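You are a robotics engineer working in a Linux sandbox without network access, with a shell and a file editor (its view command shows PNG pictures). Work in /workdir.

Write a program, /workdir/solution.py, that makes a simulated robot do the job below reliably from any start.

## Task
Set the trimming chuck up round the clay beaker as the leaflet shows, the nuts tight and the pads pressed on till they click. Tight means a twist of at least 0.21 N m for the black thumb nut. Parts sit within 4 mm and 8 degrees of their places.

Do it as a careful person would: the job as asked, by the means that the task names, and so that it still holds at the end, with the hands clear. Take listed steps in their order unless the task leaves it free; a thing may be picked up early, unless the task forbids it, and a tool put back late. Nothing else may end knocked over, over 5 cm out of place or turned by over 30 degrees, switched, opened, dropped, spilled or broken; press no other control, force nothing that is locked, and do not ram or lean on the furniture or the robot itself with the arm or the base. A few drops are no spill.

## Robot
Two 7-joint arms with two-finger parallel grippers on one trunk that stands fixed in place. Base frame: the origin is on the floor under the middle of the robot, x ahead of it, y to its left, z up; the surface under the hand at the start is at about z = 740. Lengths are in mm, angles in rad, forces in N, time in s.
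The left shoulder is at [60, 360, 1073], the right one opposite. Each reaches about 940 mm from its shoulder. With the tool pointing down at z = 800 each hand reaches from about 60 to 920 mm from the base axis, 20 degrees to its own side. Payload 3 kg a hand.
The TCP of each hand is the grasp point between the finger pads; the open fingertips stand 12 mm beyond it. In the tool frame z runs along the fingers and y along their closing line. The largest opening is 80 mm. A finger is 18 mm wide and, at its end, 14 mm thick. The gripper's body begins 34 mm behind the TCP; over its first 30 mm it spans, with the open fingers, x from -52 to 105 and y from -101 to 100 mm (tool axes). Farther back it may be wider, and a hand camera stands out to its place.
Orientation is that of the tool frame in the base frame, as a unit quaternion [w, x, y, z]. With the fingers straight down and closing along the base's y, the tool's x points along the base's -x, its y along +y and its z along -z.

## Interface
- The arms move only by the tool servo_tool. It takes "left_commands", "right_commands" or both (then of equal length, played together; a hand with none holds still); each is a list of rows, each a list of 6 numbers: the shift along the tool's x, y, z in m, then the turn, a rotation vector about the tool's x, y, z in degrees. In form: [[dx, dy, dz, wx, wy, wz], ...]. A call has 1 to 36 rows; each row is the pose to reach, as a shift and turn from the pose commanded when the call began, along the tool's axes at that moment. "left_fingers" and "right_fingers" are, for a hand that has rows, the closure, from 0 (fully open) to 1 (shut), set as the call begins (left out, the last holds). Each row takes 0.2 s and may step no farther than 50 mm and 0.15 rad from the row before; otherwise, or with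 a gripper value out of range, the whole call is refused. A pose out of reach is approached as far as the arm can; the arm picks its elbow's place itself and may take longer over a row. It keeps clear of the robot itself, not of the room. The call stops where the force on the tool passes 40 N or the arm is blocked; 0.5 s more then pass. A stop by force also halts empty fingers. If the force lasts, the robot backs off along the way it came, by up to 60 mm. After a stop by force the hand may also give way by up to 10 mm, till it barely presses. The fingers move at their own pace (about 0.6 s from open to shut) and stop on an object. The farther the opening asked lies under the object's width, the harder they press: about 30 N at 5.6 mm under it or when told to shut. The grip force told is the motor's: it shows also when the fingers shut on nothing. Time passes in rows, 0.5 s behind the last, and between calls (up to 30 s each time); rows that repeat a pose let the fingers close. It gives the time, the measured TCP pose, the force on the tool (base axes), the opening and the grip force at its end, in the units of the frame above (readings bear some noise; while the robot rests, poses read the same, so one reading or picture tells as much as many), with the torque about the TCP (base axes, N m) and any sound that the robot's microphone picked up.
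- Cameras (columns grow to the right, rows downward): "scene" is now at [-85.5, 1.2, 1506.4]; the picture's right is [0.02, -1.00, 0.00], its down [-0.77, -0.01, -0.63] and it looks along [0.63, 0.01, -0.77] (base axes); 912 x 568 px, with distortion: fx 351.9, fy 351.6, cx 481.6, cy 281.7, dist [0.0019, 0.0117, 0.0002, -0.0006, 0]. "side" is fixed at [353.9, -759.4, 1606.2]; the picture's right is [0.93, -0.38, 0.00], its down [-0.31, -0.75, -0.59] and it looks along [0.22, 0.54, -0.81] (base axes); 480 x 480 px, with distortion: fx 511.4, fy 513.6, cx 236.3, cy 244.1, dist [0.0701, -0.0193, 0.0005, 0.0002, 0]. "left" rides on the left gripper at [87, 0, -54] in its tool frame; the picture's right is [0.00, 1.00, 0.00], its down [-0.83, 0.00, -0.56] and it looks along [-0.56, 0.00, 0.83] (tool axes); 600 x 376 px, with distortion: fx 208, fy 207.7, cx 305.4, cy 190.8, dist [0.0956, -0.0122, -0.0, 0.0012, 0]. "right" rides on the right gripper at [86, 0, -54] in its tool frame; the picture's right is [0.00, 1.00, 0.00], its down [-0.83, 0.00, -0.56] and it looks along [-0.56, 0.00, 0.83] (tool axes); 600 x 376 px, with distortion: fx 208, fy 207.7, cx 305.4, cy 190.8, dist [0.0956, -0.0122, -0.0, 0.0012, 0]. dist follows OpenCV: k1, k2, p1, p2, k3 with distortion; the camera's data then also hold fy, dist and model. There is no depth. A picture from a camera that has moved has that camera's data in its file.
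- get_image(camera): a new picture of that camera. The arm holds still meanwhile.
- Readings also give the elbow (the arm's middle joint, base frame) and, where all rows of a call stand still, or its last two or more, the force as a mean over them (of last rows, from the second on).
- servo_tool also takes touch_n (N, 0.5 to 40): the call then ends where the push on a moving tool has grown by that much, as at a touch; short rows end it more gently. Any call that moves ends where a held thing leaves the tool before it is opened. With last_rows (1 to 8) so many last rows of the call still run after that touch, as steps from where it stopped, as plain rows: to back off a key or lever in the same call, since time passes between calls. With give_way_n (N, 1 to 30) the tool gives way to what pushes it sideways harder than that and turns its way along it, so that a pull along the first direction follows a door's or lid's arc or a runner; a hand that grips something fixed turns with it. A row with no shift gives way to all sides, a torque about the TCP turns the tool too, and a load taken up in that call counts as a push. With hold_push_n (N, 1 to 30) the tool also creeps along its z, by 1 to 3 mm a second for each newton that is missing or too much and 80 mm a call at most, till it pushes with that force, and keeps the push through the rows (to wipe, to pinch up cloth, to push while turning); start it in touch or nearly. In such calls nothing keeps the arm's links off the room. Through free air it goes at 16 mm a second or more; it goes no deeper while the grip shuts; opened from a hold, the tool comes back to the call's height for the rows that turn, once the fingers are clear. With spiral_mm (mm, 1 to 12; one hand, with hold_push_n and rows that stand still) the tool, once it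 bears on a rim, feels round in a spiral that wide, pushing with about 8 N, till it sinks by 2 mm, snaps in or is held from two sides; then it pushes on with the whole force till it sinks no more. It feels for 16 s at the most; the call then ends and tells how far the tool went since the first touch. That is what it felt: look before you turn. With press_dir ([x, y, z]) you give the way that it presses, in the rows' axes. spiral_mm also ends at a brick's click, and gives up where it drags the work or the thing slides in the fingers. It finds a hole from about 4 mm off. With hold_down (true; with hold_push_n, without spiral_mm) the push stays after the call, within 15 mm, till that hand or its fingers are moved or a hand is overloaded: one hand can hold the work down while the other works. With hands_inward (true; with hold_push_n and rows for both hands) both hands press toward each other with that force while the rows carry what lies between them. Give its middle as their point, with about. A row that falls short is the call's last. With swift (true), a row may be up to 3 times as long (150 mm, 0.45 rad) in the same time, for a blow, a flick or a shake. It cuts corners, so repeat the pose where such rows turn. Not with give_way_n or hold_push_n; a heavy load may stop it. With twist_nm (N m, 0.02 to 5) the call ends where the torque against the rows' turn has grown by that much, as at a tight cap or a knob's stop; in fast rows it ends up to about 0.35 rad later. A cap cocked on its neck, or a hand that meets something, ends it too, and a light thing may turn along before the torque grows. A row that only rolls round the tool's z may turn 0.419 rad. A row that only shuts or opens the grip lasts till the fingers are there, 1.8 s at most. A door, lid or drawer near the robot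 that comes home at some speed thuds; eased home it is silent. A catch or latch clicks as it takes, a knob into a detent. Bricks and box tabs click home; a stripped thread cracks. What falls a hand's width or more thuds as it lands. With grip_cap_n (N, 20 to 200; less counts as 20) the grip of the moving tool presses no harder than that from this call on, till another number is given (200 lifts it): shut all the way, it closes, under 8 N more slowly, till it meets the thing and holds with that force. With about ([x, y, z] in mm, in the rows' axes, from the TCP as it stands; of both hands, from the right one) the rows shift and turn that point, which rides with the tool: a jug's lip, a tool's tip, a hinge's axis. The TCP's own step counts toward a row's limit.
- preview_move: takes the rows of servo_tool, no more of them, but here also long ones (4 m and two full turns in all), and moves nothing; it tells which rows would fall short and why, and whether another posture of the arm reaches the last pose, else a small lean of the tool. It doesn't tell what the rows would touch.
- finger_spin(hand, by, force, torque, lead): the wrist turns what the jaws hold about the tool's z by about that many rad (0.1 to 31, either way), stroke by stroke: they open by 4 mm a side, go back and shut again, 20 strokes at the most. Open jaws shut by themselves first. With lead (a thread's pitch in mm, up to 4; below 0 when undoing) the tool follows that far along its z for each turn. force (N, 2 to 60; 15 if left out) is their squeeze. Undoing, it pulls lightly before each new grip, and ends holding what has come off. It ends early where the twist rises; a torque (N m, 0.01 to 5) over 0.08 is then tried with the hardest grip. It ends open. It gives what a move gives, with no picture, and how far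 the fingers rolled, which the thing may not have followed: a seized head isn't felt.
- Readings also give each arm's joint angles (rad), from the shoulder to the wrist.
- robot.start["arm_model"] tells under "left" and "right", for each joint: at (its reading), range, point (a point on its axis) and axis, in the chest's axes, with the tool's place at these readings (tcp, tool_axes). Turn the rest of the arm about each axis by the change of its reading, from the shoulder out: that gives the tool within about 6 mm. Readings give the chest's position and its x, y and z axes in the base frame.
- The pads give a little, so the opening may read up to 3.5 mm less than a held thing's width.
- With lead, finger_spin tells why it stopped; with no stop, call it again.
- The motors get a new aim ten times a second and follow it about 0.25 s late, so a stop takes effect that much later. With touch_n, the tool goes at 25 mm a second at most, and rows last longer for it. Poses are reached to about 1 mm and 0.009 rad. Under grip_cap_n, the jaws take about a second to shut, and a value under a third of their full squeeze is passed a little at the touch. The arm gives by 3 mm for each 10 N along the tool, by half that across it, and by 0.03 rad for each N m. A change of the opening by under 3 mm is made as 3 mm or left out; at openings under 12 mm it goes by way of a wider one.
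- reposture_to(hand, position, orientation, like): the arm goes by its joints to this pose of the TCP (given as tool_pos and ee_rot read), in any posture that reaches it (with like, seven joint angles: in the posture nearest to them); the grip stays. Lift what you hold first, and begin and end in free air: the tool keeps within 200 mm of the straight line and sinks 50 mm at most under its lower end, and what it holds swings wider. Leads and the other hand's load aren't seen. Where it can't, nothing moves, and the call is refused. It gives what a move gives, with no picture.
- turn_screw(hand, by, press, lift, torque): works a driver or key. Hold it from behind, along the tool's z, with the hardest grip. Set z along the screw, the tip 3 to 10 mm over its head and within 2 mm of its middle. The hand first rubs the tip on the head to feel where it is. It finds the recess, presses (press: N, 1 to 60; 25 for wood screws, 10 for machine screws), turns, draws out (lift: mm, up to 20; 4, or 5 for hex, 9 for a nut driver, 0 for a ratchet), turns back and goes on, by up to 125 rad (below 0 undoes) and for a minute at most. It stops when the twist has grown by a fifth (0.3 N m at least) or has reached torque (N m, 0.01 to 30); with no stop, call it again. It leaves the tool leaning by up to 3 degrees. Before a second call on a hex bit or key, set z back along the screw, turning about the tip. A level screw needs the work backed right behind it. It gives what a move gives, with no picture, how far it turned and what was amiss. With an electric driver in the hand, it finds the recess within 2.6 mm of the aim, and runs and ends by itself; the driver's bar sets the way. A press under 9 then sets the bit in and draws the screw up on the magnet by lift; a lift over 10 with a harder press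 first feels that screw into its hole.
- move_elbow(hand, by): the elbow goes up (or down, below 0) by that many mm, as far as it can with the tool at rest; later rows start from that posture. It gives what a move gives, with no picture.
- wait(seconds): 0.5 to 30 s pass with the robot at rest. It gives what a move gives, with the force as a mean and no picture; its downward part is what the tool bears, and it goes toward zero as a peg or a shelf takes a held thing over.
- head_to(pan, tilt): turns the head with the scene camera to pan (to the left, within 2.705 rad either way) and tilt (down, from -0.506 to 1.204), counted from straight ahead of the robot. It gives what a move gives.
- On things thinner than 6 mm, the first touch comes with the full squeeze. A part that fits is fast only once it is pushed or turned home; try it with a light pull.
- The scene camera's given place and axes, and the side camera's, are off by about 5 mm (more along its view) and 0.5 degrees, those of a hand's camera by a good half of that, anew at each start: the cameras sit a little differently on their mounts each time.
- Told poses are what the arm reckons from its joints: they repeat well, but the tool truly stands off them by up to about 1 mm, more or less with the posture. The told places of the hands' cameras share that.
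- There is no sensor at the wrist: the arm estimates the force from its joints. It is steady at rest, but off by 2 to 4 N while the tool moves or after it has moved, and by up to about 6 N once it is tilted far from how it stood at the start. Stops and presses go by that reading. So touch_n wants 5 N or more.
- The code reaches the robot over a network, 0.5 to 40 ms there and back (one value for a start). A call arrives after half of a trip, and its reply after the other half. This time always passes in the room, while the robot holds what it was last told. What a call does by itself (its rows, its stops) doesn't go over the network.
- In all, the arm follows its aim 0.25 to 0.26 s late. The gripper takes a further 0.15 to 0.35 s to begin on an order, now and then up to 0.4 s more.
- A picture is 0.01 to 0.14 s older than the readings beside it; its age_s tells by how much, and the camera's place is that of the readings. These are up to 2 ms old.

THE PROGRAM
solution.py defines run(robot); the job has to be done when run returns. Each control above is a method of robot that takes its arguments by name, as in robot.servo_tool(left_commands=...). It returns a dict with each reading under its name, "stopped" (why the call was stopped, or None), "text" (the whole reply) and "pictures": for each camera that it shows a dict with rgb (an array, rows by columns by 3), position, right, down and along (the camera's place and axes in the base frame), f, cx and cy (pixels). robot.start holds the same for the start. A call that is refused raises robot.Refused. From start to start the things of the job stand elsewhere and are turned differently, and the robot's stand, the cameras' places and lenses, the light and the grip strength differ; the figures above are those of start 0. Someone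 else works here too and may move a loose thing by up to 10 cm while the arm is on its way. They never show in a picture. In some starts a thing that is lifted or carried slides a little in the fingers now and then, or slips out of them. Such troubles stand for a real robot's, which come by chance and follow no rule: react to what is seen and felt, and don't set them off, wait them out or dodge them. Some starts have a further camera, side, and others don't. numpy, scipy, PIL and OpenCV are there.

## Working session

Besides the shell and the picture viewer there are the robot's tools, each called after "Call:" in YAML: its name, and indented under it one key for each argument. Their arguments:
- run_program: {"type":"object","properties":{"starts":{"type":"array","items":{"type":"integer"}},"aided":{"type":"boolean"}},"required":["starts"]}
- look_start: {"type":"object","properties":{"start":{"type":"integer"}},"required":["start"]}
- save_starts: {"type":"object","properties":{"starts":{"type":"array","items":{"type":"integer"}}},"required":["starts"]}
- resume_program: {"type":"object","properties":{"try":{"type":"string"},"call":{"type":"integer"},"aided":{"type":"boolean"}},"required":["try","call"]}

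Start 0 reads:
t: 0.0
left_tool_pos: [509.8, 130.1, 1034.3]
left_ee_rot: [0.001, 0.001, 1.0, 0.0]
left_force: [0.0, 0.0, 0.0]
left_torque: [0.0, 0.0, 0.0]
left_opening: 80.0
left_gripper_force: 0.1
left_joint angles: [0.389, -0.086, 0.084, 2.269, 0.007, 0.955, 0.466]
left_elbow: [108.1, 332.9, 1394.9]
right_tool_pos: [584.3, -299.2, 1086.6]
right_ee_rot: [0.0, 0.0, 1.0, 0.0]
right_force: [0.0, 0.0, 0.0]
right_torque: [0.0, 0.0, 0.0]
right_opening: 80.0
right_gripper_force: 0.1
right_joint angles: [0.082, -0.072, 0.033, 2.112, 0.002, 1.1, 0.113]
right_elbow: [120.2, -352.1, 1394.0]
chest position: [-0.0, -0.2, 1073.1]
chest axes: [[1.0, 0.0004, 0.0], [-0.0004, 1.0, 0.0], [0.0, 0.0, 1.0]]
head pan, tilt: [0.016, 0.885]
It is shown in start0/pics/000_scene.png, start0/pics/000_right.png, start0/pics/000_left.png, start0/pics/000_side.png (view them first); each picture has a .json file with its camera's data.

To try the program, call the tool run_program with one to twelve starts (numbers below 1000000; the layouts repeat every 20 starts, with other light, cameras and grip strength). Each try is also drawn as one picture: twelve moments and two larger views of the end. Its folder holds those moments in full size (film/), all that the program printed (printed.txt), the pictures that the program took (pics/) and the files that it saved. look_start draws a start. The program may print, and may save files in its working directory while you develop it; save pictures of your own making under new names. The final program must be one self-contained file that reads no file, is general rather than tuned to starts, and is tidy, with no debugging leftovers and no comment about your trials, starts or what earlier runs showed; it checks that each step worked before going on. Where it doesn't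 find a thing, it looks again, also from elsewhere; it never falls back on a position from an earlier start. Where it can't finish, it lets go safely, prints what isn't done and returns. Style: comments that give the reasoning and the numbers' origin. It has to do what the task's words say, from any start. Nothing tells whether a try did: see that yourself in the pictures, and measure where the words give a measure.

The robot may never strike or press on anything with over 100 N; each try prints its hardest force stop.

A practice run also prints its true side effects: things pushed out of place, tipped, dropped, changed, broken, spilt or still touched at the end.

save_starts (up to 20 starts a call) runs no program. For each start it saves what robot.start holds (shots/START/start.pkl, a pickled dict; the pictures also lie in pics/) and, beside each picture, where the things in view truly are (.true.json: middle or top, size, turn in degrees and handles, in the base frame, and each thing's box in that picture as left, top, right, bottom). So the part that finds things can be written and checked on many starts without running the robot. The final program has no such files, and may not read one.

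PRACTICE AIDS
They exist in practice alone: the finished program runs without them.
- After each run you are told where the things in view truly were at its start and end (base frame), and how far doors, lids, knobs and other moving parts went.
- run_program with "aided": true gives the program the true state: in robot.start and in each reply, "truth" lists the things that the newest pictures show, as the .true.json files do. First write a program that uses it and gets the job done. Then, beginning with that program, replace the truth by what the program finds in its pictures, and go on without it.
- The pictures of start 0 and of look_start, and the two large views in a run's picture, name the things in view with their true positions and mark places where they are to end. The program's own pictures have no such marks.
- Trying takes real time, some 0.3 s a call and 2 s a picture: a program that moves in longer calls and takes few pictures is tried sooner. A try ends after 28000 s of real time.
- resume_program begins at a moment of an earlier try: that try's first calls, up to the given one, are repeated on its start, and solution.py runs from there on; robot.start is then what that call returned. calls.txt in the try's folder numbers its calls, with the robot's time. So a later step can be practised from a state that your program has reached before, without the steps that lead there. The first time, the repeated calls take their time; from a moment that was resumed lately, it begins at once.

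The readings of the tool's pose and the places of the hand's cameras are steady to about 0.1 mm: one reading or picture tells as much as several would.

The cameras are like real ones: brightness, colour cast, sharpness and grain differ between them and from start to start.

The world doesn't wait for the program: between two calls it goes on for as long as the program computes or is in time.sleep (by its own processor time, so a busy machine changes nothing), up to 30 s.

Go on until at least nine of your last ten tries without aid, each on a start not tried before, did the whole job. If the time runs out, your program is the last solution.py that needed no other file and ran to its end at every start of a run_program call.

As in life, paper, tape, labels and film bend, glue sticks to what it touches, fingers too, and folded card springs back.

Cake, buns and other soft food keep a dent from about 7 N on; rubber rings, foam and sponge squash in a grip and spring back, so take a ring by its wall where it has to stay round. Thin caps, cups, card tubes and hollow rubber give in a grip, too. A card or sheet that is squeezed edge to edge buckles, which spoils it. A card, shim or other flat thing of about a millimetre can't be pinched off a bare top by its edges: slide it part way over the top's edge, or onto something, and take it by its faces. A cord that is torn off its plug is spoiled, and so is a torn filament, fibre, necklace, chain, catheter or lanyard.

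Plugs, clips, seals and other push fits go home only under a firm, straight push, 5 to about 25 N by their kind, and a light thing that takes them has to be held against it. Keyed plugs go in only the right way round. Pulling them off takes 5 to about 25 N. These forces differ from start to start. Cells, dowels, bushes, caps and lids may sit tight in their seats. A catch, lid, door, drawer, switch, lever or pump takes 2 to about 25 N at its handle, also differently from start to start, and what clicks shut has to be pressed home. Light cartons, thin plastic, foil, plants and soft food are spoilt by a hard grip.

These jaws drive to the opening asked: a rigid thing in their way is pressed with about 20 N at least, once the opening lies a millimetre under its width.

```bash
cd /workdir; ls -laR . | head -50; cat start0/pics/*.json
```

```text
.:
total 16
drwxr-xr-x  4 agent agent 4096 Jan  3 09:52 .
drwxr-xr-x 22 root  root  4096 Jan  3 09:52 ..
drwxr-xr-x  2 agent agent 4096 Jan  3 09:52 pics
drwxr-xr-x  3 agent agent 4096 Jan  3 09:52 start0

./pics:
total 8
drwxr-xr-x 2 agent agent 4096 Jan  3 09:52 .
drwxr-xr-x 4 agent agent 4096 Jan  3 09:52 ..

./start0:
total 12
drwxr-xr-x 3 agent agent 4096 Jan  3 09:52 .
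drwxr-xr-x 4 agent agent 4096 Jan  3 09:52 ..
drwxr-xr-x 2 agent agent 4096 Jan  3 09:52 pics

./start0/pics:
total 1852
drwxr-xr-x 2 agent agent   4096 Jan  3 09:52 .
drwxr-xr-x 3 agent agent   4096 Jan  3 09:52 ..
-rw-r--r-- 1 agent agent    270 Jan  1  1970 000_left.json
-rw-r--r-- 1 agent agent 396437 Jan  1  1970 000_left.png
-rw-r--r-- 1 agent agent    268 Jan  1  1970 000_right.json
-rw-r--r-- 1 agent agent 317421 Jan  1  1970 000_right.png
-rw-r--r-- 1 agent agent    271 Jan  1  1970 000_scene.json
-rw-r--r-- 1 agent agent 742980 Jan  1  1970 000_scene.png
-rw-r--r-- 1 agent agent    274 Jan  1  1970 000_side.json
-rw-r--r-- 1 agent agent 406356 Jan  1  1970 000_side.png
{"position": [423.0, 129.8, 1088.4], "right": [0.0022, 1.0, 0.0009], "down": [0.8252, -0.0024, 0.5649], "along": [0.5649, -0.0005, -0.8252], "f": 208.0, "cx": 305.4, "cy": 190.8, "fy": 207.7, "dist": [0.0956, -0.0122, -0.0, 0.0012, 0], "model": "radial", "age_s": 0.027}{"position": [498.4, -298.7, 1139.3], "right": [-0.0001, 1.0, 0.0002], "down": [0.8262, -0.0, 0.5633], "along": [0.5633, 0.0002, -0.8262], "f": 208.0, "cx": 305.4, "cy": 190.8, "fy": 207.7, "dist": [0.0956, -0.0122, -0.0, 0.0012, 0], "model": "radial", "age_s": 0.043}{"position": [-85.5, 1.2, 1506.4], "right": [0.0163, -0.9999, 0.0], "down": [-0.7741, -0.0126, -0.6329], "along": [0.6328, 0.0103, -0.7742], "f": 351.9, "cx": 481.6, "cy": 281.7, "fy": 351.6, "dist": [0.0019, 0.0117, 0.0002, -0.0006, 0], "model": "radial", "age_s": 0.03}{"position": [353.9, -759.4, 1606.2], "right": [0.9256, -0.3784, 0.0], "down": [-0.3062, -0.749, -0.5876], "along": [0.2223, 0.5439, -0.8092], "f": 511.4, "cx": 236.3, "cy": 244.1, "fy": 513.6, "dist": [0.0701, -0.0193, 0.0005, 0.0002, 0], "model": "radial", "age_s": 0.061}
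```

View /workdir/start0/pics/000_scene.png

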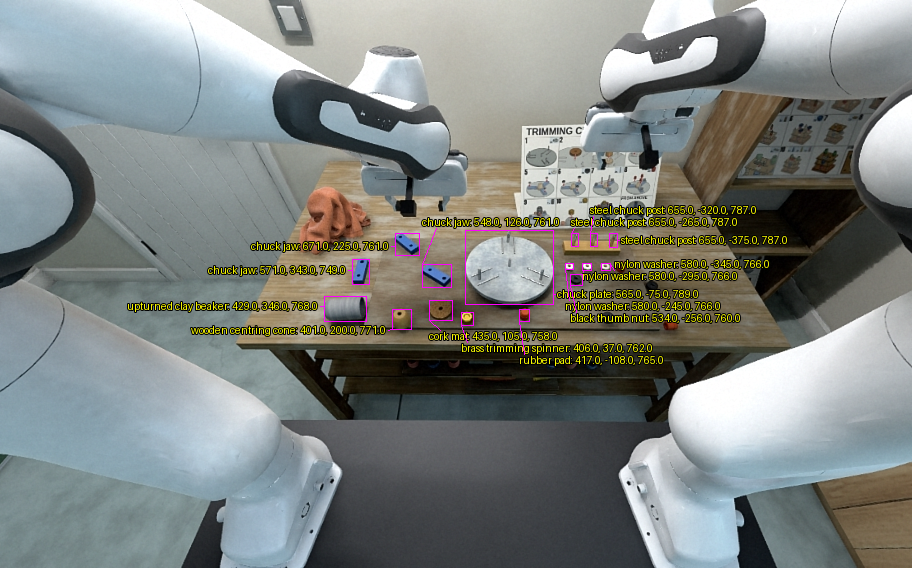

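View /workdir/start0/pics/000_right.png

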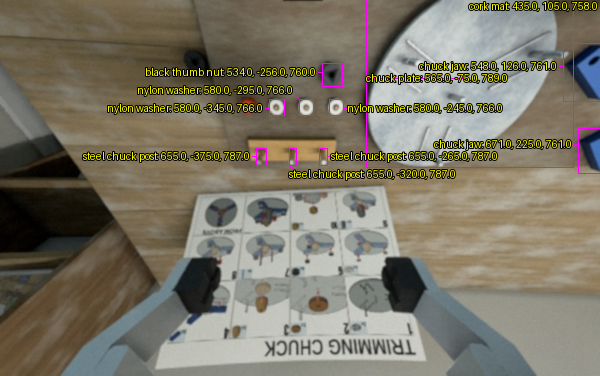

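View /workdir/start0/pics/000_left.png

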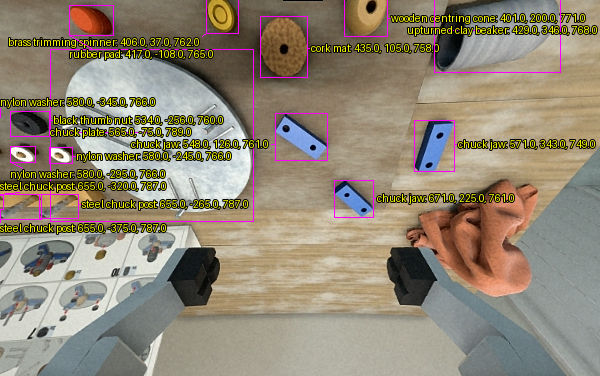

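View /workdir/start0/pics/000_side.png

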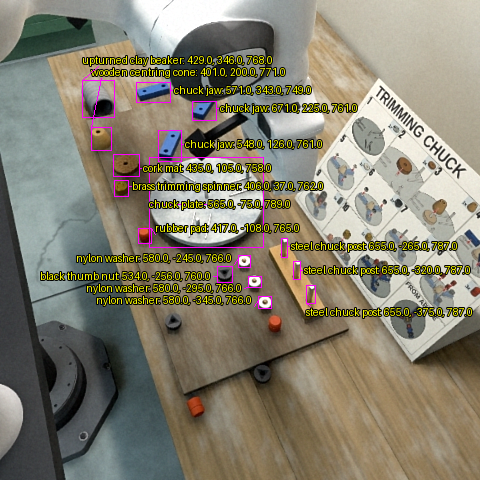

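Call:
save_starts:
  starts: [0,1,2,3,4,5,6,7,8,9,10,11,12,13,14,15,16,17,18,19]

```text
shots/0: start.pkl, pics/000_scene.true.json, pics/000_right.true.json, pics/000_left.true.json, pics/000_side.true.json
shots/1: start.pkl, pics/000_scene.true.json, pics/000_right.true.json, pics/000_left.true.json, pics/000_side.true.json
shots/2: start.pkl, pics/000_scene.true.json, pics/000_right.true.json, pics/000_left.true.json, pics/000_side.true.json
shots/3: start.pkl, pics/000_scene.true.json, pics/000_right.true.json, pics/000_left.true.json, pics/000_side.true.json
shots/4: start.pkl, pics/000_scene.true.json, pics/000_right.true.json, pics/000_left.true.json, pics/000_side.true.json
shots/5: start.pkl, pics/000_scene.true.json, pics/000_right.true.json, pics/000_left.true.json, pics/000_side.true.json
shots/6: start.pkl, pics/000_scene.true.json, pics/000_right.true.json, pics/000_left.true.json, pics/000_side.true.json
shots/7: start.pkl, pics/000_scene.true.json, pics/000_right.true.json, pics/000_left.true.json, pics/000_side.true.json
shots/8: start.pkl, pics/000_scene.true.json, pics/000_right.true.json, pics/000_left.true.json, pics/000_side.true.json
shots/9: start.pkl, pics/000_scene.true.json, pics/000_right.true.json, pics/000_left.true.json, pics/000_side.true.json
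shots/10: start.pkl, pics/000_scene.true.json, pics/000_right.true.json, pics/000_left.true.json, pics/000_side.true.json
shots/11: start.pkl, pics/000_scene.true.json, pics/000_right.true.json, pics/000_left.true.json, pics/000_side.true.json
shots/12: start.pkl, pics/000_scene.true.json, pics/000_right.true.json, pics/000_left.true.json, pics/000_side.true.json
shots/13: start.pkl, pics/000_scene.true.json, pics/000_right.true.json, pics/000_left.true.json, pics/000_side.true.json
shots/14: start.pkl, pics/000_scene.true.json, pics/000_right.true.json, pics/000_left.true.json, pics/000_side.true.json
shots/15: start.pkl, pics/000_scene.true.json, pics/000_right.true.json, pics/000_left.true.json, pics/000_side.true.json
shots/16: start.pkl, pics/000_scene.true.json, pics/000_right.true.json, pics/000_left.true.json, pics/000_side.true.json
shots/17: start.pkl, pics/000_scene.true.json, pics/000_right.true.json, pics/000_left.true.json, pics/000_side.true.json
shots/18: start.pkl, pics/000_scene.true.json, pics/000_right.true.json, pics/000_left.true.json, pics/000_side.true.json
shots/19: start.pkl, pics/000_scene.true.json, pics/000_right.true.json, pics/000_left.true.json, pics/000_side.true.json
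```

```bash
cd /workdir; ls -R shots | head -40; nproc; free -g; python3 -c "import cv2, scipy, numpy; print(cv2.__version__, scipy.__version__, numpy.__version__)"; python3 --version; pip list 2>/dev/null
```

```text
shots:
0
1
10
11
12
13
14
15
16
17
18
19
2
3
4
5
6
7
8
9

shots/0:
pics
start.pkl

shots/0/pics:
000_left.json
000_left.png
000_left.true.json
000_right.json
000_right.png
000_right.true.json
000_scene.json
000_scene.png
000_scene.true.json
000_side.json
000_side.png
000_side.true.json

2
               total        used        free      shared  buff/cache   available
Mem:               3           0           3           0           0           3
Swap:              0           0           0
4.12.0 1.16.1 2.3.5
Python 3.13.15
```

```bash
cd /workdir; cat shots/0/pics/000_scene.true.json; echo; cat shots/0/pics/000_side.true.json; echo; python3 -c "
import pickle
d=pickle.load(open('shots/0/start.pkl','rb'))
for k,v in d.items():
    if k=='pictures':
        for c,p in v.items(): print(c,{a:(b if a!='rgb' else b.shape) for a,b in p.items()})
    else: print(k,':',v)
"
```

```text
{"time_s": 0.0, "things": [{"name": "chuck plate", "centre": [565.0, -75.0, 789.0], "size": [240.0, 240.0, 74.0], "yaw": -90.0, "tilt": 0, "foot_top_z": [752.0, 825.0], "box": [465, 230, 553, 304]}, {"name": "chuck jaw", "centre": [548.0, 126.0, 761.0], "size": [81.0, 28.0, 18.0], "yaw": 54.0, "tilt": 0, "foot_top_z": [752.0, 770.0], "box": [422, 264, 451, 287]}, {"name": "nylon washer", "centre": [580.0, -245.0, 766.0], "size": [24.0, 23.0, 4.0], "yaw": -90.0, "tilt": 0, "foot_top_z": [764.0, 768.0], "box": [565, 263, 573, 269]}, {"name": "steel chuck post", "centre": [655.0, -265.0, 787.0], "size": [10.0, 10.0, 70.0], "yaw": -90.0, "tilt": 0, "foot_top_z": [752.0, 822.0], "box":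 [571, 233, 578, 246]}, {"name": "chuck jaw", "centre": [571.0, 343.0, 749.0], "size": [81.0, 28.0, 18.0], "yaw": -178.0, "tilt": 0, "foot_top_z": [740.0, 758.0], "box": [352, 259, 369, 284]}, {"name": "nylon washer", "centre": [580.0, -295.0, 766.0], "size": [24.0, 23.0, 4.0], "yaw": -90.0, "tilt": 0, "foot_top_z": [764.0, 768.0], "box": [582, 263, 591, 270]}, {"name": "steel chuck post", "centre": [655.0, -320.0, 787.0], "size": [10.0, 10.0, 70.0], "yaw": -90.0, "tilt": 0, "foot_top_z": [752.0, 822.0], "box": [590, 233, 597, 246]}, {"name": "chuck jaw", "centre": [671.0, 225.0, 761.0], "size": [81.0, 28.0, 18.0], "yaw": -135.0, "tilt": 0, "foot_top_z": [752.0, 770.0], "box": [395, 233, 419, 255]}, {"name": "nylon washer", "centre": [580.0, -345.0, 766.0], "size": [24.0, 23.0, 4.0], "yaw": -90.0, "tilt": 0, "foot_top_z": [764.0, 768.0], "box": [601, 263, 610, 270]}, {"name": "steel chuck post", "centre": [655.0, -375.0, 787.0], "size": [10.0, 10.0, 70.0], "yaw": -90.0, "tilt": 0, "foot_top_z": [752.0, 822.0], "box": [609, 233, 617, 247]}, {"name": "cork mat", "centre": [435.0, 105.0, 758.0], "size": [58.0, 55.0, 12.0], "yaw": -90.0, "tilt": 0, "foot_top_z": [752.0, 764.0], "box": [429, 300, 452, 320]}, {"name": "wooden centring cone", "centre": [401.0, 200.0, 771.0], "size": [45.0, 43.0, 38.0], "yaw": 47.0, "tilt": 0, "foot_top_z": [752.0, 790.0], "box": [392, 309, 411, 329]}, {"name": "upturned clay beaker", "centre": [429.0, 346.0, 768.0], "size": [57.0, 57.0, 88.0], "yaw": -174.0, "tilt": 90, "foot_top_z": [736.0, 801.0], "box": [324, 296, 366, 321]}, {"name": "brass trimming spinner", "centre": [406.0, 37.0, 762.0], "size": [29.0, 29.0, 20.0], "yaw": 111.0, "tilt": 0, "foot_top_z": [752.0, 772.0], "box": [461, 312, 473, 325]}, {"name": "black thumb nut", "centre": [534.0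, -256.0, 760.0], "size": [30.0, 30.0, 17.0], "yaw": 126.0, "tilt": 0, "foot_top_z": [752.0, 769.0], "box": [570, 274, 582, 285]}, {"name": "rubber pad", "centre": [417.0, -108.0, 765.0], "size": [23.0, 23.0, 26.0], "yaw": 118.0, "tilt": 0, "foot_top_z": [752.0, 778.0], "box": [519, 309, 529, 321]}]}
{"time_s": 0.0, "things": [{"name": "chuck plate", "centre": [565.0, -75.0, 789.0], "size": [240.0, 240.0, 74.0], "yaw": -90.0, "tilt": 0, "foot_top_z": [752.0, 825.0], "box": [149, 157, 263, 247]}, {"name": "chuck jaw", "centre": [548.0, 126.0, 761.0], "size": [81.0, 28.0, 18.0], "yaw": 54.0, "tilt": 0, "foot_top_z": [752.0, 770.0], "box": [158, 130, 181, 161]}, {"name": "nylon washer", "centre": [580.0, -245.0, 766.0], "size": [24.0, 23.0, 4.0], "yaw": -90.0, "tilt": 0, "foot_top_z": [764.0, 768.0], "box": [238, 255, 250, 267]}, {"name": "steel chuck post", "centre": [655.0, -265.0, 787.0], "size": [10.0, 10.0, 70.0], "yaw": -90.0, "tilt": 0, "foot_top_z": [752.0, 822.0], "box": [281, 238, 287, 257]}, {"name": "chuck jaw", "centre": [571.0, 343.0, 749.0], "size": [81.0, 28.0, 18.0], "yaw": -178.0, "tilt": 0, "foot_top_z": [740.0, 758.0], "box": [136, 82, 170, 102]}, {"name": "nylon washer", "centre": [580.0, -295.0, 766.0], "size": [24.0, 23.0, 4.0], "yaw": -90.0, "tilt": 0, "foot_top_z": [764.0, 768.0], "box": [248, 276, 261, 287]}, {"name": "steel chuck post", "centre": [655.0, -320.0, 787.0], "size": [10.0, 10.0, 70.0], "yaw": -90.0, "tilt": 0, "foot_top_z": [752.0, 822.0], "box": [293, 261, 300, 279]}, {"name": "chuck jaw", "centre": [671.0, 225.0, 761.0], "size": [81.0, 28.0, 18.0], "yaw": -135.0, "tilt": 0, "foot_top_z": [752.0, 770.0], "box": [192, 101, 216, 120]}, {"name": "nylon washer", "centre": [580.0, -345.0, 766.0], "size": [24.0, 23.0, 4.0], "yaw": -90.0, "tilt":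 0, "foot_top_z": [764.0, 768.0], "box": [258, 296, 271, 308]}, {"name": "steel chuck post", "centre": [655.0, -375.0, 787.0], "size": [10.0, 10.0, 70.0], "yaw": -90.0, "tilt": 0, "foot_top_z": [752.0, 822.0], "box": [306, 285, 315, 303]}, {"name": "cork mat", "centre": [435.0, 105.0, 758.0], "size": [58.0, 55.0, 12.0], "yaw": -90.0, "tilt": 0, "foot_top_z": [752.0, 764.0], "box": [113, 154, 139, 176]}, {"name": "wooden centring cone", "centre": [401.0, 200.0, 771.0], "size": [45.0, 43.0, 38.0], "yaw": 47.0, "tilt": 0, "foot_top_z": [752.0, 790.0], "box": [91, 127, 111, 150]}, {"name": "upturned clay beaker", "centre": [429.0, 346.0, 768.0], "size": [57.0, 57.0, 88.0], "yaw": -174.0, "tilt": 90, "foot_top_z": [736.0, 801.0], "box": [82, 80, 114, 117]}, {"name": "brass trimming spinner", "centre": [406.0, 37.0, 762.0], "size": [29.0, 29.0, 20.0], "yaw": 111.0, "tilt": 0, "foot_top_z": [752.0, 772.0], "box": [114, 180, 128, 196]}, {"name": "black thumb nut", "centre": [534.0, -256.0, 760.0], "size": [30.0, 30.0, 17.0], "yaw": 126.0, "tilt": 0, "foot_top_z": [752.0, 769.0], "box": [217, 266, 232, 282]}, {"name": "rubber pad", "centre": [417.0, -108.0, 765.0], "size": [23.0, 23.0, 26.0], "yaw": 118.0, "tilt": 0, "foot_top_z": [752.0, 778.0], "box": [138, 228, 151, 243]}]}
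stopped : None
text : t: 0.0
left_tool_pos: [509.8, 130.1, 1034.3]
left_ee_rot: [0.001, 0.001, 1.0, 0.0]
left_force: [0.0, 0.0, 0.0]
left_torque: [0.0, 0.0, 0.0]
left_opening: 80.0
left_gripper_force: 0.1
left_joint angles: [0.389, -0.086, 0.084, 2.269, 0.007, 0.955, 0.466]
left_elbow: [108.1, 332.9, 1394.9]
right_tool_pos: [584.3, -299.2, 1086.6]
right_ee_rot: [0.0, 0.0, 1.0, 0.0]
right_force: [0.0, 0.0, 0.0]
right_torque: [0.0, 0.0, 0.0]
right_opening: 80.0
right_gripper_force: 0.1
right_joint angles: [0.082, -0.072, 0.033, 2.112, 0.002, 1.1, 0.113]
right_elbow: [120.2, -352.1, 1394.0]
chest position: [-0.0, -0.2, 1073.1]
chest axes: [[1.0, 0.0004, 0.0], [-0.0004, 1.0, 0.0], [0.0, 0.0, 1.0]]
head pan, tilt: [0.016, 0.885]
t : 0.0
left_tool_pos : [509.8, 130.1, 1034.3]
left_ee_rot : [0.001, 0.001, 1.0, 0.0]
left_force : [0.0, 0.0, 0.0]
left_torque : [0.0, 0.0, 0.0]
left_opening : 80.0
left_gripper_force : 0.1
left_joint angles : [0.389, -0.086, 0.084, 2.269, 0.007, 0.955, 0.466]
left_elbow : [108.1, 332.9, 1394.9]
right_tool_pos : [584.3, -299.2, 1086.6]
right_ee_rot : [0.0, 0.0, 1.0, 0.0]
right_force : [0.0, 0.0, 0.0]
right_torque : [0.0, 0.0, 0.0]
right_opening : 80.0
right_gripper_force : 0.1
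right_joint angles : [0.082, -0.072, 0.033, 2.112, 0.002, 1.1, 0.113]
right_elbow : [120.2, -352.1, 1394.0]
chest position : [-0.0, -0.2, 1073.1]
chest axes : [[1.0, 0.0004, 0.0], [-0.0004, 1.0, 0.0], [0.0, 0.0, 1.0]]
head pan, tilt : [0.016, 0.885]
scene {'position': array([-8.5500e+01,  1.2000e+00,  1.5064e+03]), 'right': array([ 0.0163, -0.9999,  0.    ]), 'down': array([-0.7741, -0.0126, -0.6329]), 'along': array([ 0.6328,  0.0103, -0.7742]), 'f': 351.9, 'cx': 481.6, 'cy': 281.7, 'fy': 351.6, 'dist': array([ 0.0019,  0.0117,  0.0002, -0.0006,  0.    ]), 'model': 'radial', 'age_s': 0.03, 'rgb': (568, 912, 3)}
right {'position': array([ 498.4, -298.7, 1139.3]), 'right': array([-1.e-04,  1.e+00,  2.e-04]), 'down': array([ 0.8262, -0.    ,  0.5633]), 'along': array([ 5.633e-01,  2.000e-04, -8.262e-01]), 'f': 208.0, 'cx': 305.4, 'cy': 190.8, 'fy': 207.7, 'dist': array([ 0.0956, -0.0122, -0.    ,  0.0012,  0.    ]), 'model': 'radial', 'age_s': 0.043, 'rgb': (376, 600, 3)}
left {'position': array([ 423. ,  129.8, 1088.4]), 'right': array([2.2e-03, 1.0e+00, 9.0e-04]), 'down': array([ 0.8252, -0.0024,  0.5649]), 'along': array([ 5.649e-01, -5.000e-04, -8.252e-01]), 'f': 208.0, 'cx': 305.4, 'cy': 190.8, 'fy': 207.7, 'dist': array([ 0.0956, -0.0122, -0.    ,  0.0012,  0.    ]), 'model': 'radial', 'age_s': 0.027, 'rgb': (376, 600, 3)}
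side {'position': array([ 353.9, -759.4, 1606.2]), 'right': array([ 0.9256, -0.3784,  0.    ]), 'down': array([-0.3062, -0.749 , -0.5876]), 'along': array([ 0.2223,  0.5439, -0.8092]), 'f': 511.4, 'cx': 236.3, 'cy': 244.1, 'fy': 513.6, 'dist': array([ 0.0701, -0.0193,  0.0005,  0.0002,  0.    ]), 'model': 'radial', 'age_s': 0.061, 'rgb': (480, 480, 3)}
arm_model : {'left': {'at': [0.38834, -0.08482, 0.08378, 2.2691, 0.00663, 0.95504, 0.46583], 'range': [[-2.86234, 2.86234], [-1.72788, 1.72788], [-2.86234, 2.86234], [0.10472, 3.03687], [-2.86234, 2.86234], [-0.57596, 3.12414], [-3.64774, 2.07694]], 'point': [[60.0, 360.0, 0.0], [60.0, 360.0, 0.0], [35.2, 370.1, 314.9], [108.4, 332.7, 321.8], [430.8, 169.4, 168.1], [430.8, 169.4, 168.1], [509.6, 129.7, 61.3]], 'axis': [[0.0, 0.0, -1.0], [0.3787, 0.9255, 0.0], [0.0784, -0.0321, -0.9964], [0.4546, 0.8907, 0.0071], [-0.73, 0.368, 0.5759], [0.4512, 0.8924, 0.0017], [-0.0025, -0.0006, 1.0]], 'slides': [False, False, False, False, False, False, False], 'tcp': [509.9, 129.8, -38.7], 'tool_axes': [[-1.0, 0.0023, -0.0025], [0.0023, 1.0, 0.0006], [0.0025, 0.0006, -1.0]]}, 'right': {'at': [0.08151, -0.07086, 0.03299, 2.1122, 0.00262, 1.09973, 0.11327], 'range': [[-2.86234, 2.86234], [-1.72788, 1.72788], [-2.86234, 2.86234], [0.10472, 3.03687], [-2.86234, 2.86234], [-0.57596, 3.12414], [-3.64774, 2.07694]], 'point': [[60.0, -360.0, 0.0], [60.0, -360.0, 0.0], [37.7, -361.8, 315.2], [119.5, -352.4, 321.0], [496.7, -309.3, 220.4], [496.7, -309.3, 220.4], [584.2, -299.3, 113.5]], 'axis': [[0.0, 0.0, 1.0], [-0.0814, 0.9967, 0.0], [-0.0705, -0.0058, 0.9975], [-0.1142, 0.9935, -0.0023], [0.8856, 0.1007, -0.4534], [-0.1131, 0.9936, -0.0001], [0.0005, 0.0, -1.0]], 'slides': [False, False, False, False, False, False, False], 'tcp': [584.2, -299.3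, 13.5], 'tool_axes': [[-1.0, -0.0001, -0.0005], [-0.0001, 1.0, 0.0], [0.0005, 0.0, -1.0]]}}
```

Call:
look_start:
  start: 1

```text
t: 0.0
left_tool_pos: [580.5, 220.3, 1036.4]
left_ee_rot: [0.0, 0.0, 1.0, 0.0]
left_force: [0.0, 0.0, 0.0]
left_torque: [0.0, 0.0, 0.0]
left_opening: 79.9
left_gripper_force: 0.2
left_joint angles: [0.157, 0.01, 0.106, 2.15, -0.002, 0.981, 0.264]
left_elbow: [143.0, 337.9, 1387.9]
right_tool_pos: [620.9, -224.8, 1016.8]
right_ee_rot: [0.0, 0.0, 1.0, 0.0]
right_force: [0.0, 0.0, 0.0]
right_torque: [0.0, 0.0, 0.0]
right_opening: 79.9
right_gripper_force: 0.0
right_joint angles: [0.155, 0.141, 0.084, 2.033, -0.014, 0.965, 0.246]
right_elbow: [184.0, -334.1, 1374.1]
chest position: [-0.1, 0.0, 1073.0]
chest axes: [[1.0, 0.0, 0.0], [0.0, 1.0, 0.0], [0.0, 0.0, 1.0]]
head pan, tilt: [0.086, 0.806]
pictures: runs/002_start1/pics/000_scene.png, runs/002_start1/pics/000_right.png, runs/002_start1/pics/000_left.png, runs/002_start1/pics/000_side.png
```

View /workdir/runs/002_start1/pics/000_scene.png

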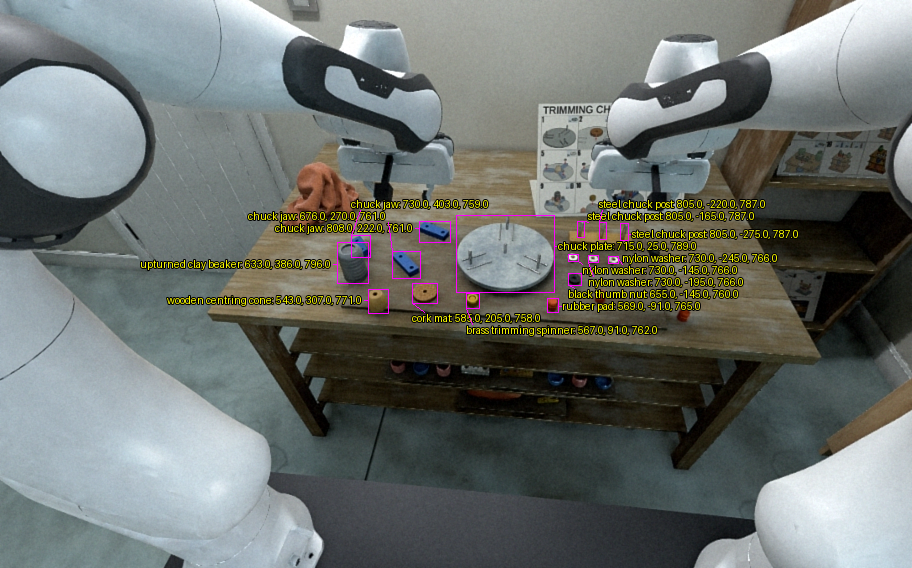

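```bash
cd /workdir; mkdir -p tmp; python3 -c "
import cv2, numpy as np, os
ims=[]
for s in range(20):
    im=cv2.imread(f'shots/{s}/pics/000_scene.png')
    print(s, im.shape, sorted(f for f in os.listdir(f'shots/{s}/pics') if f.endswith('png')))
    c=im[100:400,230:750].copy()
    cv2.putText(c,str(s),(5,25),0,0.9,(0,255,255),2)
    ims.append(c)
for k in range(2):
    rows=[np.hstack(ims[k*12+i*3:k*12+i*3+3]+[np.zeros_like(ims[0])]*(3-len(ims[k*12+i*3:k*12+i*3+3]))) for i in range(4) if ims[k*12+i*3:k*12+i*3+3]]
    cv2.imwrite(f'tmp/ov{k}.png',np.vstack(rows))
"
```

```text
0 (568, 912, 3) ['000_left.png', '000_right.png', '000_scene.png', '000_side.png']
1 (568, 912, 3) ['000_left.png', '000_right.png', '000_scene.png', '000_side.png']
2 (568, 912, 3) ['000_left.png', '000_right.png', '000_scene.png', '000_side.png']
3 (568, 912, 3) ['000_left.png', '000_right.png', '000_scene.png', '000_side.png']
4 (568, 912, 3) ['000_left.png', '000_right.png', '000_scene.png', '000_side.png']
5 (568, 912, 3) ['000_left.png', '000_right.png', '000_scene.png', '000_side.png']
6 (568, 912, 3) ['000_left.png', '000_right.png', '000_scene.png', '000_side.png']
7 (568, 912, 3) ['000_left.png', '000_right.png', '000_scene.png', '000_side.png']
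8 (568, 912, 3) ['000_left.png', '000_right.png', '000_scene.png', '000_side.png']
9 (568, 912, 3) ['000_left.png', '000_right.png', '000_scene.png', '000_side.png']
10 (568, 912, 3) ['000_left.png', '000_right.png', '000_scene.png', '000_side.png']
11 (568, 912, 3) ['000_left.png', '000_right.png', '000_scene.png', '000_side.png']
12 (568, 912, 3) ['000_left.png', '000_right.png', '000_scene.png', '000_side.png']
13 (568, 912, 3) ['000_left.png', '000_right.png', '000_scene.png', '000_side.png']
14 (568, 912, 3) ['000_left.png', '000_right.png', '000_scene.png', '000_side.png']
15 (568, 912, 3) ['000_left.png', '000_right.png', '000_scene.png', '000_side.png']
16 (568, 912, 3) ['000_left.png', '000_right.png', '000_scene.png', '000_side.png']
17 (568, 912, 3) ['000_left.png', '000_right.png', '000_scene.png', '000_side.png']
18 (568, 912, 3) ['000_left.png', '000_right.png', '000_scene.png', '000_side.png']
19 (568, 912, 3) ['000_left.png', '000_right.png', '000_scene.png', '000_side.png']
```

View /workdir/tmp/ov0.png

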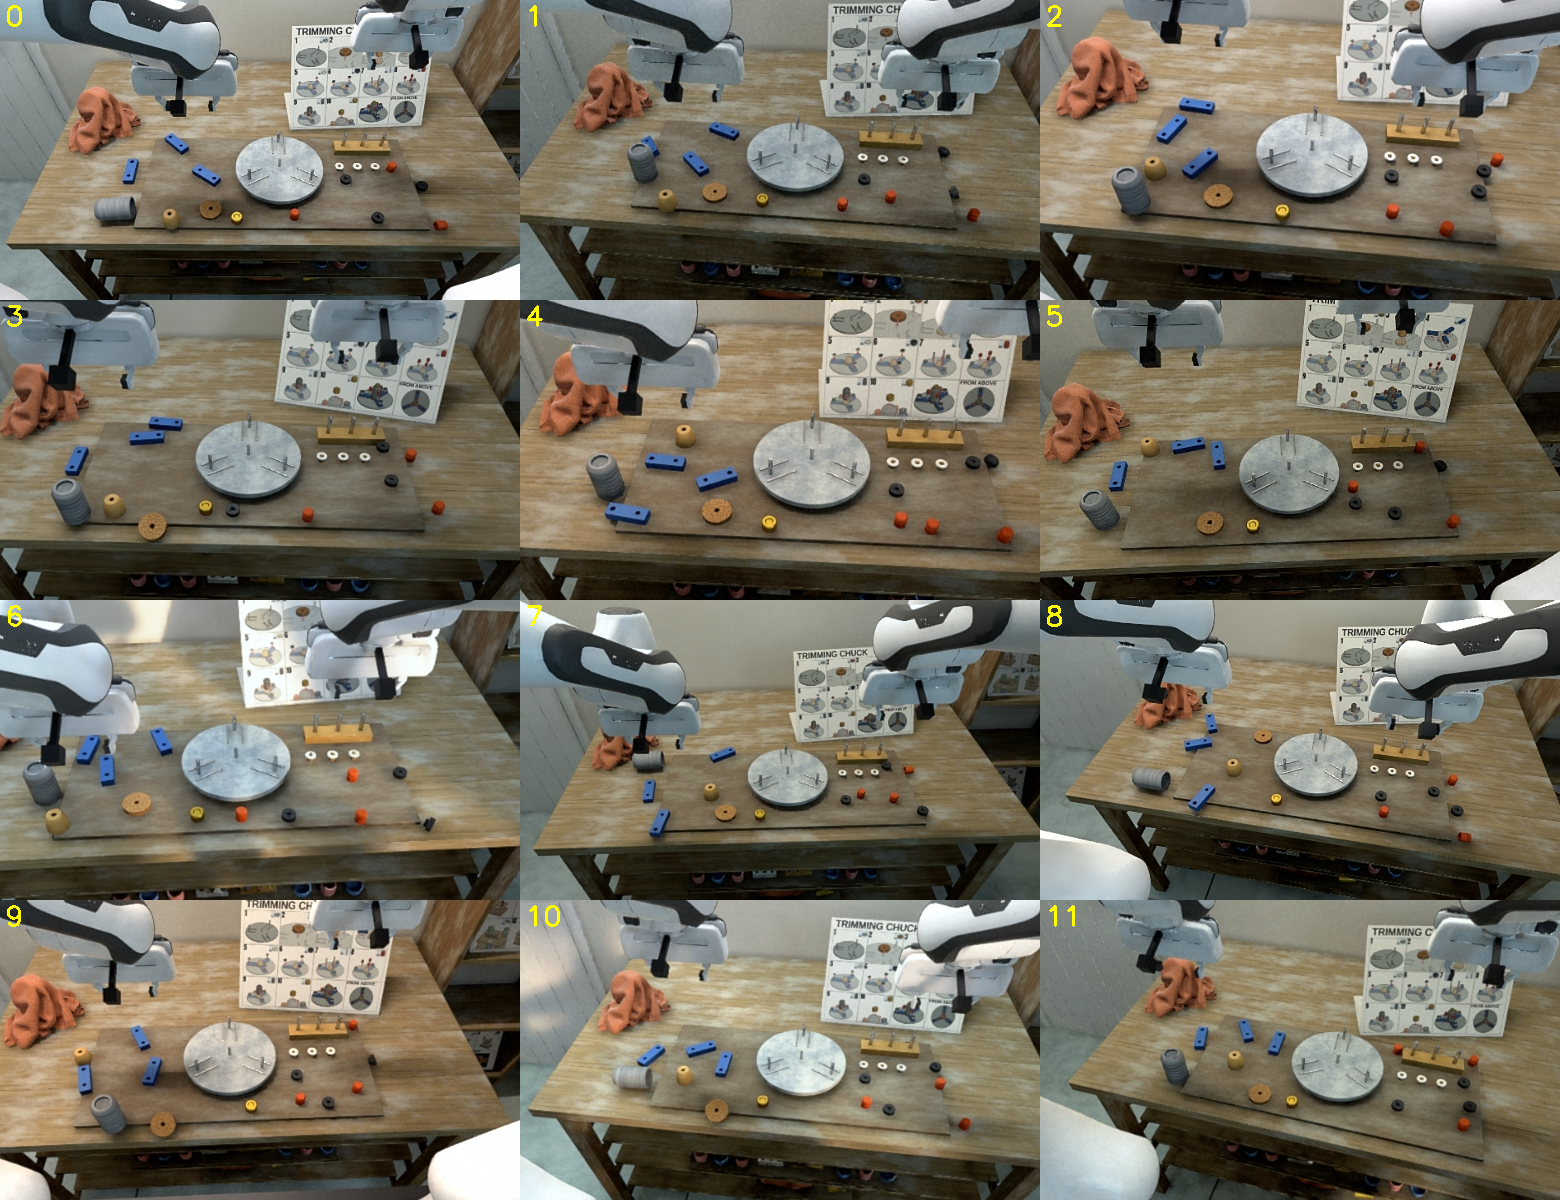

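View /workdir/tmp/ov1.png

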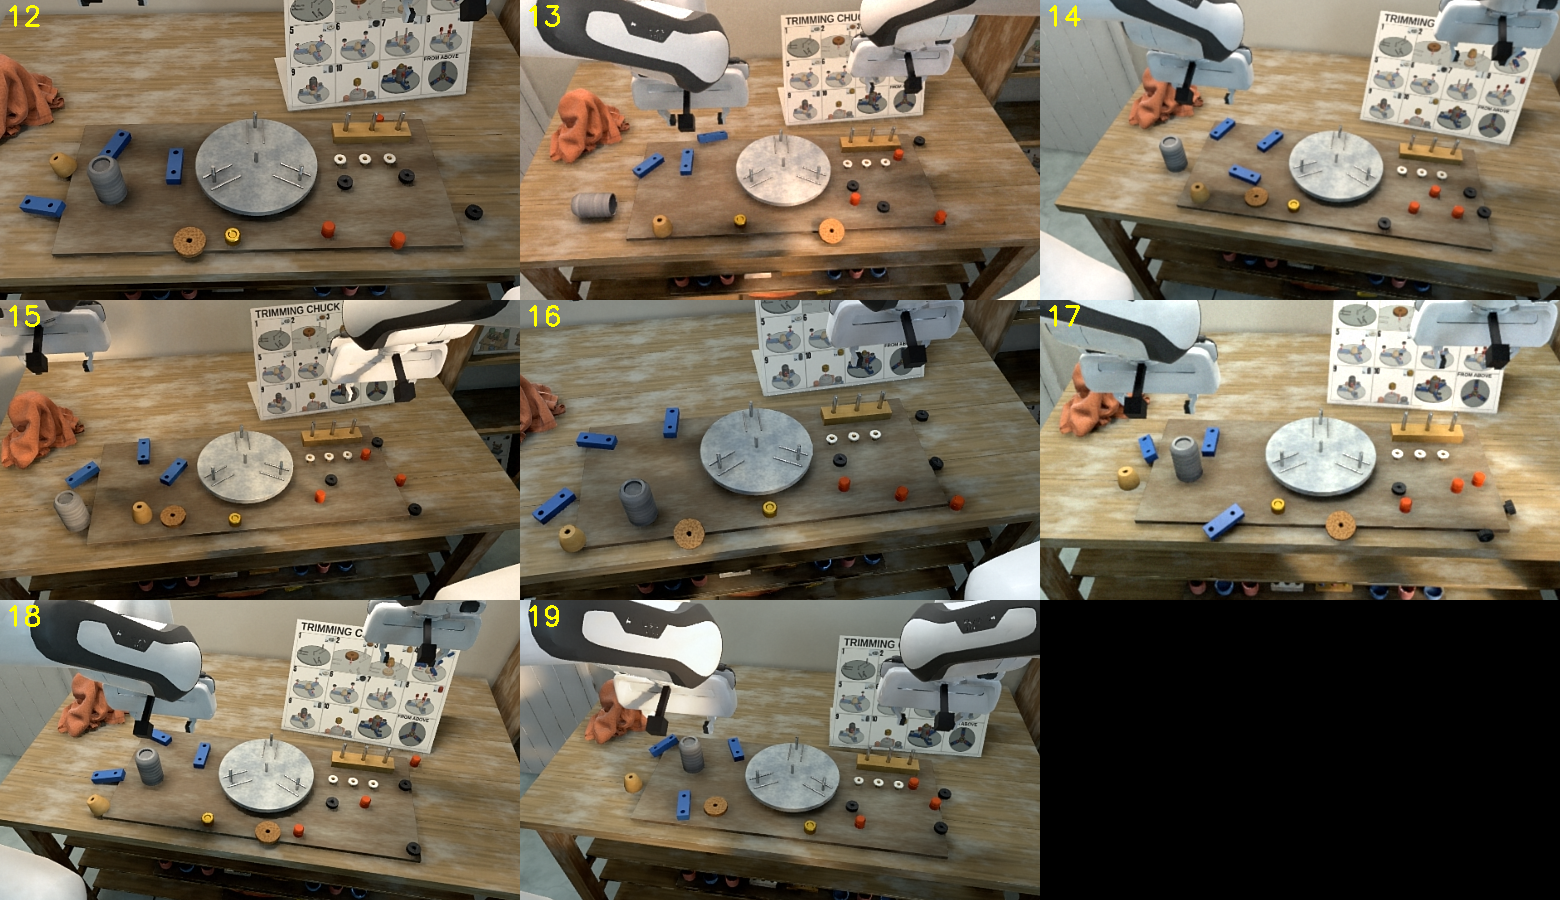

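```bash
cd /workdir; python3 -c "
import json,glob
for s in range(20):
    th={}
    for f in glob.glob(f'shots/{s}/pics/*.true.json'):
        for t in json.load(open(f))['things']:
            th[(t['name'],tuple(t['centre']))]=t
    print('---',s)
    out=[]
    for k in sorted(th):
        t=th[k]
        n=t['name'].split()[-1]
        c=[int(x) for x in t['centre']]
        e=''
        if n in('plate','jaw','beaker'): e=f' y{int(t[\"yaw\"])}'
        if t['tilt']: e+=f' T{t[\"tilt\"]}'
        if n in ('plate','beaker') or s==0: e+=' '+str([int(x) for x in t['size']])
        out.append(f'{n}{c}{e}'.replace(', ',','))
    print('; '.join(out))
"
```

```text
--- 0
nut[534,-256,760] [30,30,17]; spinner[406,37,762] [29,29,20]; jaw[548,126,761] y54 [81,28,18]; jaw[571,343,749] y-178 [81,28,18]; jaw[671,225,761] y-135 [81,28,18]; plate[565,-75,789] y-90 [240,240,74]; mat[435,105,758] [58,55,12]; washer[580,-345,766] [24,23,4]; washer[580,-295,766] [24,23,4]; washer[580,-245,766] [24,23,4]; pad[417,-108,765] [23,23,26]; post[655,-375,787] [10,10,70]; post[655,-320,787] [10,10,70]; post[655,-265,787] [10,10,70]; beaker[429,346,768] y-174 T90 [57,57,88]; cone[401,200,771] [45,43,38]
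--- 1
nut[655,-145,760]; spinner[567,91,762]; jaw[676,270,761] y44; jaw[730,403,759] y32 T18; jaw[808,222,761] y66; plate[715,25,789] y-90 [240,240,74]; mat[585,205,758]; washer[730,-245,766]; washer[730,-195,766]; washer[730,-145,766]; pad[569,-91,765]; post[805,-275,787]; post[805,-220,787]; post[805,-165,787]; beaker[633,386,796] y-32 [57,57,88]; cone[543,307,771]
--- 2
nut[574,-147,760]; spinner[455,71,762]; jaw[568,261,761] y148; jaw[666,350,761] y-20; jaw[752,312,761] y84; plate[615,25,789] y-90 [240,240,74]; mat[485,205,758]; washer[630,-245,766]; washer[630,-195,766]; washer[630,-145,766]; pad[480,-145,765]; post[705,-275,787]; post[705,-220,787]; post[705,-165,787]; beaker[454,367,796] y21 [57,57,88]; cone[537,351,771]
--- 3
nut[515,53,760]; spinner[520,110,762]; jaw[665,428,749] y-2; jaw[737,274,761] y97; jaw[791,237,761] y84; plate[665,25,789] y-90 [240,240,74]; mat[474,215,755] T19; washer[680,-245,766]; washer[680,-195,766]; washer[680,-145,766]; pad[506,-103,765]; post[755,-275,787]; post[755,-220,787]; post[755,-165,787]; beaker[504,380,796] y177 [57,57,88]; cone[516,302,771]
--- 4
nut[555,-195,760]; spinner[458,52,762]; jaw[468,325,761] y-99; jaw[566,167,761] y116; jaw[608,281,761] y-94; plate[615,-25,789] y-90 [240,240,74]; mat[485,155,758]; washer[630,-295,766]; washer[630,-245,766]; washer[630,-195,766]; pad[480,-195,765]; post[705,-325,787]; post[705,-270,787]; post[705,-215,787]; beaker[542,384,784] y-173 [57,57,88]; cone[681,252,771]
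--- 5
nut[422,-174,760]; spinner[370,60,762]; jaw[538,395,749] y3; jaw[586,152,761] y10; jaw[624,231,761] y103; plate[515,-25,789] y-90 [240,240,74]; mat[385,155,758]; washer[530,-295,766]; washer[530,-245,766]; washer[530,-195,766]; pad[469,-175,765]; post[605,-325,787]; post[605,-270,787]; post[605,-215,787]; beaker[416,396,784] y43 [57,57,88]; cone[616,328,771]
--- 6
nut[557,-125,760]; spinner[570,60,762]; jaw[711,260,761] y-170; jaw[781,313,761] y171; jaw[802,147,761] y-159; plate[715,-25,789] y-90 [240,240,74]; mat[610,186,758]; washer[730,-295,766]; washer[730,-245,766]; washer[730,-195,766]; pad[564,-29,765]; post[805,-325,787]; post[805,-270,787]; post[805,-215,787]; beaker[658,382,784] y-107 [57,57,88]; cone[563,336,771]
--- 7
nut[619,-236,760]; spinner[570,10,762]; jaw[554,280,761] y-9; jaw[687,340,749] y-174; jaw[837,130,761] y120; plate[715,-75,789] y-90 [240,240,74]; mat[585,105,758]; washer[730,-345,766]; washer[730,-295,766]; washer[730,-245,766]; pad[640,-284,765]; post[805,-375,787]; post[805,-320,787]; post[805,-265,787]; beaker[809,363,769] y3 T90 [57,57,88]; cone[658,151,771]
--- 8
nut[534,-116,760]; spinner[470,160,762]; jaw[442,360,761] y-18; jaw[640,445,761] y-64; jaw[741,439,761] y-153; plate[615,75,789] y-90 [240,240,74]; mat[713,256,758]; washer[630,-195,766]; washer[630,-145,766]; washer[630,-95,766]; pad[481,-124,765]; post[705,-225,787]; post[705,-170,787]; post[705,-115,787]; beaker[473,520,769] y-1 T90 [57,57,88]; cone[557,305,771]
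--- 9
nut[455,-145,760]; spinner[365,-24,762]; jaw[464,392,761] y-165; jaw[484,226,761] y-9; jaw[603,273,761] y27; plate[515,25,789] y-90 [240,240,74]; mat[328,183,756] T22; washer[530,-245,766]; washer[530,-195,766]; washer[530,-145,766]; pad[380,-145,765]; post[605,-275,787]; post[605,-220,787]; post[605,-165,787]; beaker[340,300,796] y59 [57,57,88]; cone[544,417,759]
--- 10
nut[630,-147,760]; spinner[520,110,762]; jaw[639,233,761] y-3; jaw[660,447,749] y154; jaw[692,310,761] y120; plate[665,25,789] y-90 [240,240,74]; mat[482,219,757] T26; washer[680,-245,766]; washer[680,-195,766]; washer[680,-145,766]; pad[547,-146,765]; post[755,-275,787]; post[755,-220,787]; post[755,-165,787]; beaker[558,460,769] y-178 T90 [57,57,88]; cone[580,326,771]
--- 11
nut[529,-93,760]; spinner[470,160,762]; jaw[636,476,749] y-165; jaw[662,255,761] y-180; jaw[688,357,761] y-150; plate[615,75,789] y-90 [240,240,74]; mat[476,244,758]; washer[630,-195,766]; washer[630,-145,766]; washer[630,-95,766]; pad[725,-77,765]; post[705,-225,787]; post[705,-170,787]; post[705,-115,787]; beaker[489,478,784] y175 [57,57,88]; cone[562,341,771]
--- 12
nut[473,-197,760]; spinner[356,22,762]; jaw[436,382,755] y-106 T9; jaw[524,138,761] y179; jaw[580,266,761] y157; plate[515,-25,789] y-90 [240,240,74]; mat[350,99,758]; washer[530,-295,766]; washer[530,-245,766]; washer[530,-195,766]; pad[366,-151,765]; post[605,-325,787]; post[605,-270,787]; post[605,-215,787]; beaker[466,256,796] y-137 [57,57,88]; cone[533,365,765] T20
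--- 13
nut[555,-245,760]; spinner[462,35,762]; jaw[655,274,761] y-42; jaw[662,175,761] y-180; jaw[760,113,760] y109 T24; plate[615,-75,789] y-90 [240,240,74]; mat[428,-172,756] T21; washer[630,-345,766]; washer[630,-295,766]; washer[630,-245,766]; pad[512,-242,765]; post[705,-375,787]; post[705,-320,787]; post[705,-265,787]; beaker[524,380,768] y178 T89 [57,57,88]; cone[455,213,771]
--- 14
nut[456,-104,760]; spinner[470,110,762]; jaw[549,251,761] y-107; jaw[684,213,761] y150; jaw[710,357,761] y-23; plate[615,25,789] y-90 [240,240,74]; mat[485,205,758]; washer[630,-245,766]; washer[630,-195,766]; washer[630,-145,766]; pad[513,-172,765]; post[705,-275,787]; post[705,-220,787]; post[705,-165,787]; beaker[572,446,784] y173 [57,57,88]; cone[469,344,771]
--- 15
nut[551,-282,760]; spinner[456,-35,762]; jaw[623,105,761] y-34; jaw[642,332,755] y-53 T9; jaw[705,184,761] y1; plate[615,-75,789] y-90 [240,240,74]; mat[485,105,758]; washer[630,-345,766]; washer[630,-295,766]; washer[630,-245,766]; pad[502,-242,765]; post[705,-375,787]; post[705,-320,787]; post[705,-265,787]; beaker[507,326,784] y96 [57,57,88]; cone[497,176,771]
--- 16
nut[518,-249,760]; spinner[413,-82,762]; jaw[492,343,749] y-44; jaw[649,271,761] y75; jaw[684,107,761] y174; plate[565,-75,789] y-90 [240,240,74]; mat[382,77,757] T26; washer[580,-345,766]; washer[580,-295,766]; washer[580,-245,766]; pad[453,-242,765]; post[655,-375,787]; post[655,-320,787]; post[655,-265,787]; beaker[443,166,796] y-127 [57,57,88]; cone[398,293,771]
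--- 17
nut[626,-187,760]; spinner[570,60,762]; jaw[530,164,760] y-50 T18; jaw[741,365,756] y-155 T14; jaw[762,225,761] y-180; plate[715,-25,789] y-90 [240,240,74]; mat[530,-64,756] T24; washer[730,-295,766]; washer[730,-245,766]; washer[730,-195,766]; pad[580,-195,765]; post[805,-325,787]; post[805,-270,787]; post[805,-215,787]; beaker[669,258,796] y-2 [57,57,88]; cone[646,386,759]
--- 18
nut[505,-95,760]; spinner[409,191,762]; jaw[505,477,756] y-81 T9; jaw[612,255,761] y-180; jaw[665,397,761] y-112; plate[565,75,789] y-90 [240,240,74]; mat[399,48,758]; washer[580,-195,766]; washer[580,-145,766]; washer[580,-95,766]; pad[411,-21,765]; post[655,-225,787]; post[655,-170,787]; post[655,-115,787]; beaker[522,365,796] y162 [57,57,88]; cone[409,463,766] T21
--- 19
nut[591,-80,760]; spinner[512,15,762]; jaw[536,325,761] y14; jaw[743,449,760] y135 T18; jaw[757,244,761] y-154; plate[665,75,789] y-90 [240,240,74]; mat[545,248,758]; washer[680,-195,766]; washer[680,-145,766]; washer[680,-95,766]; pad[544,-99,765]; post[755,-225,787]; post[755,-170,787]; post[755,-115,787]; beaker[682,344,796] y-161 [57,57,88]; cone[594,481,759]
```

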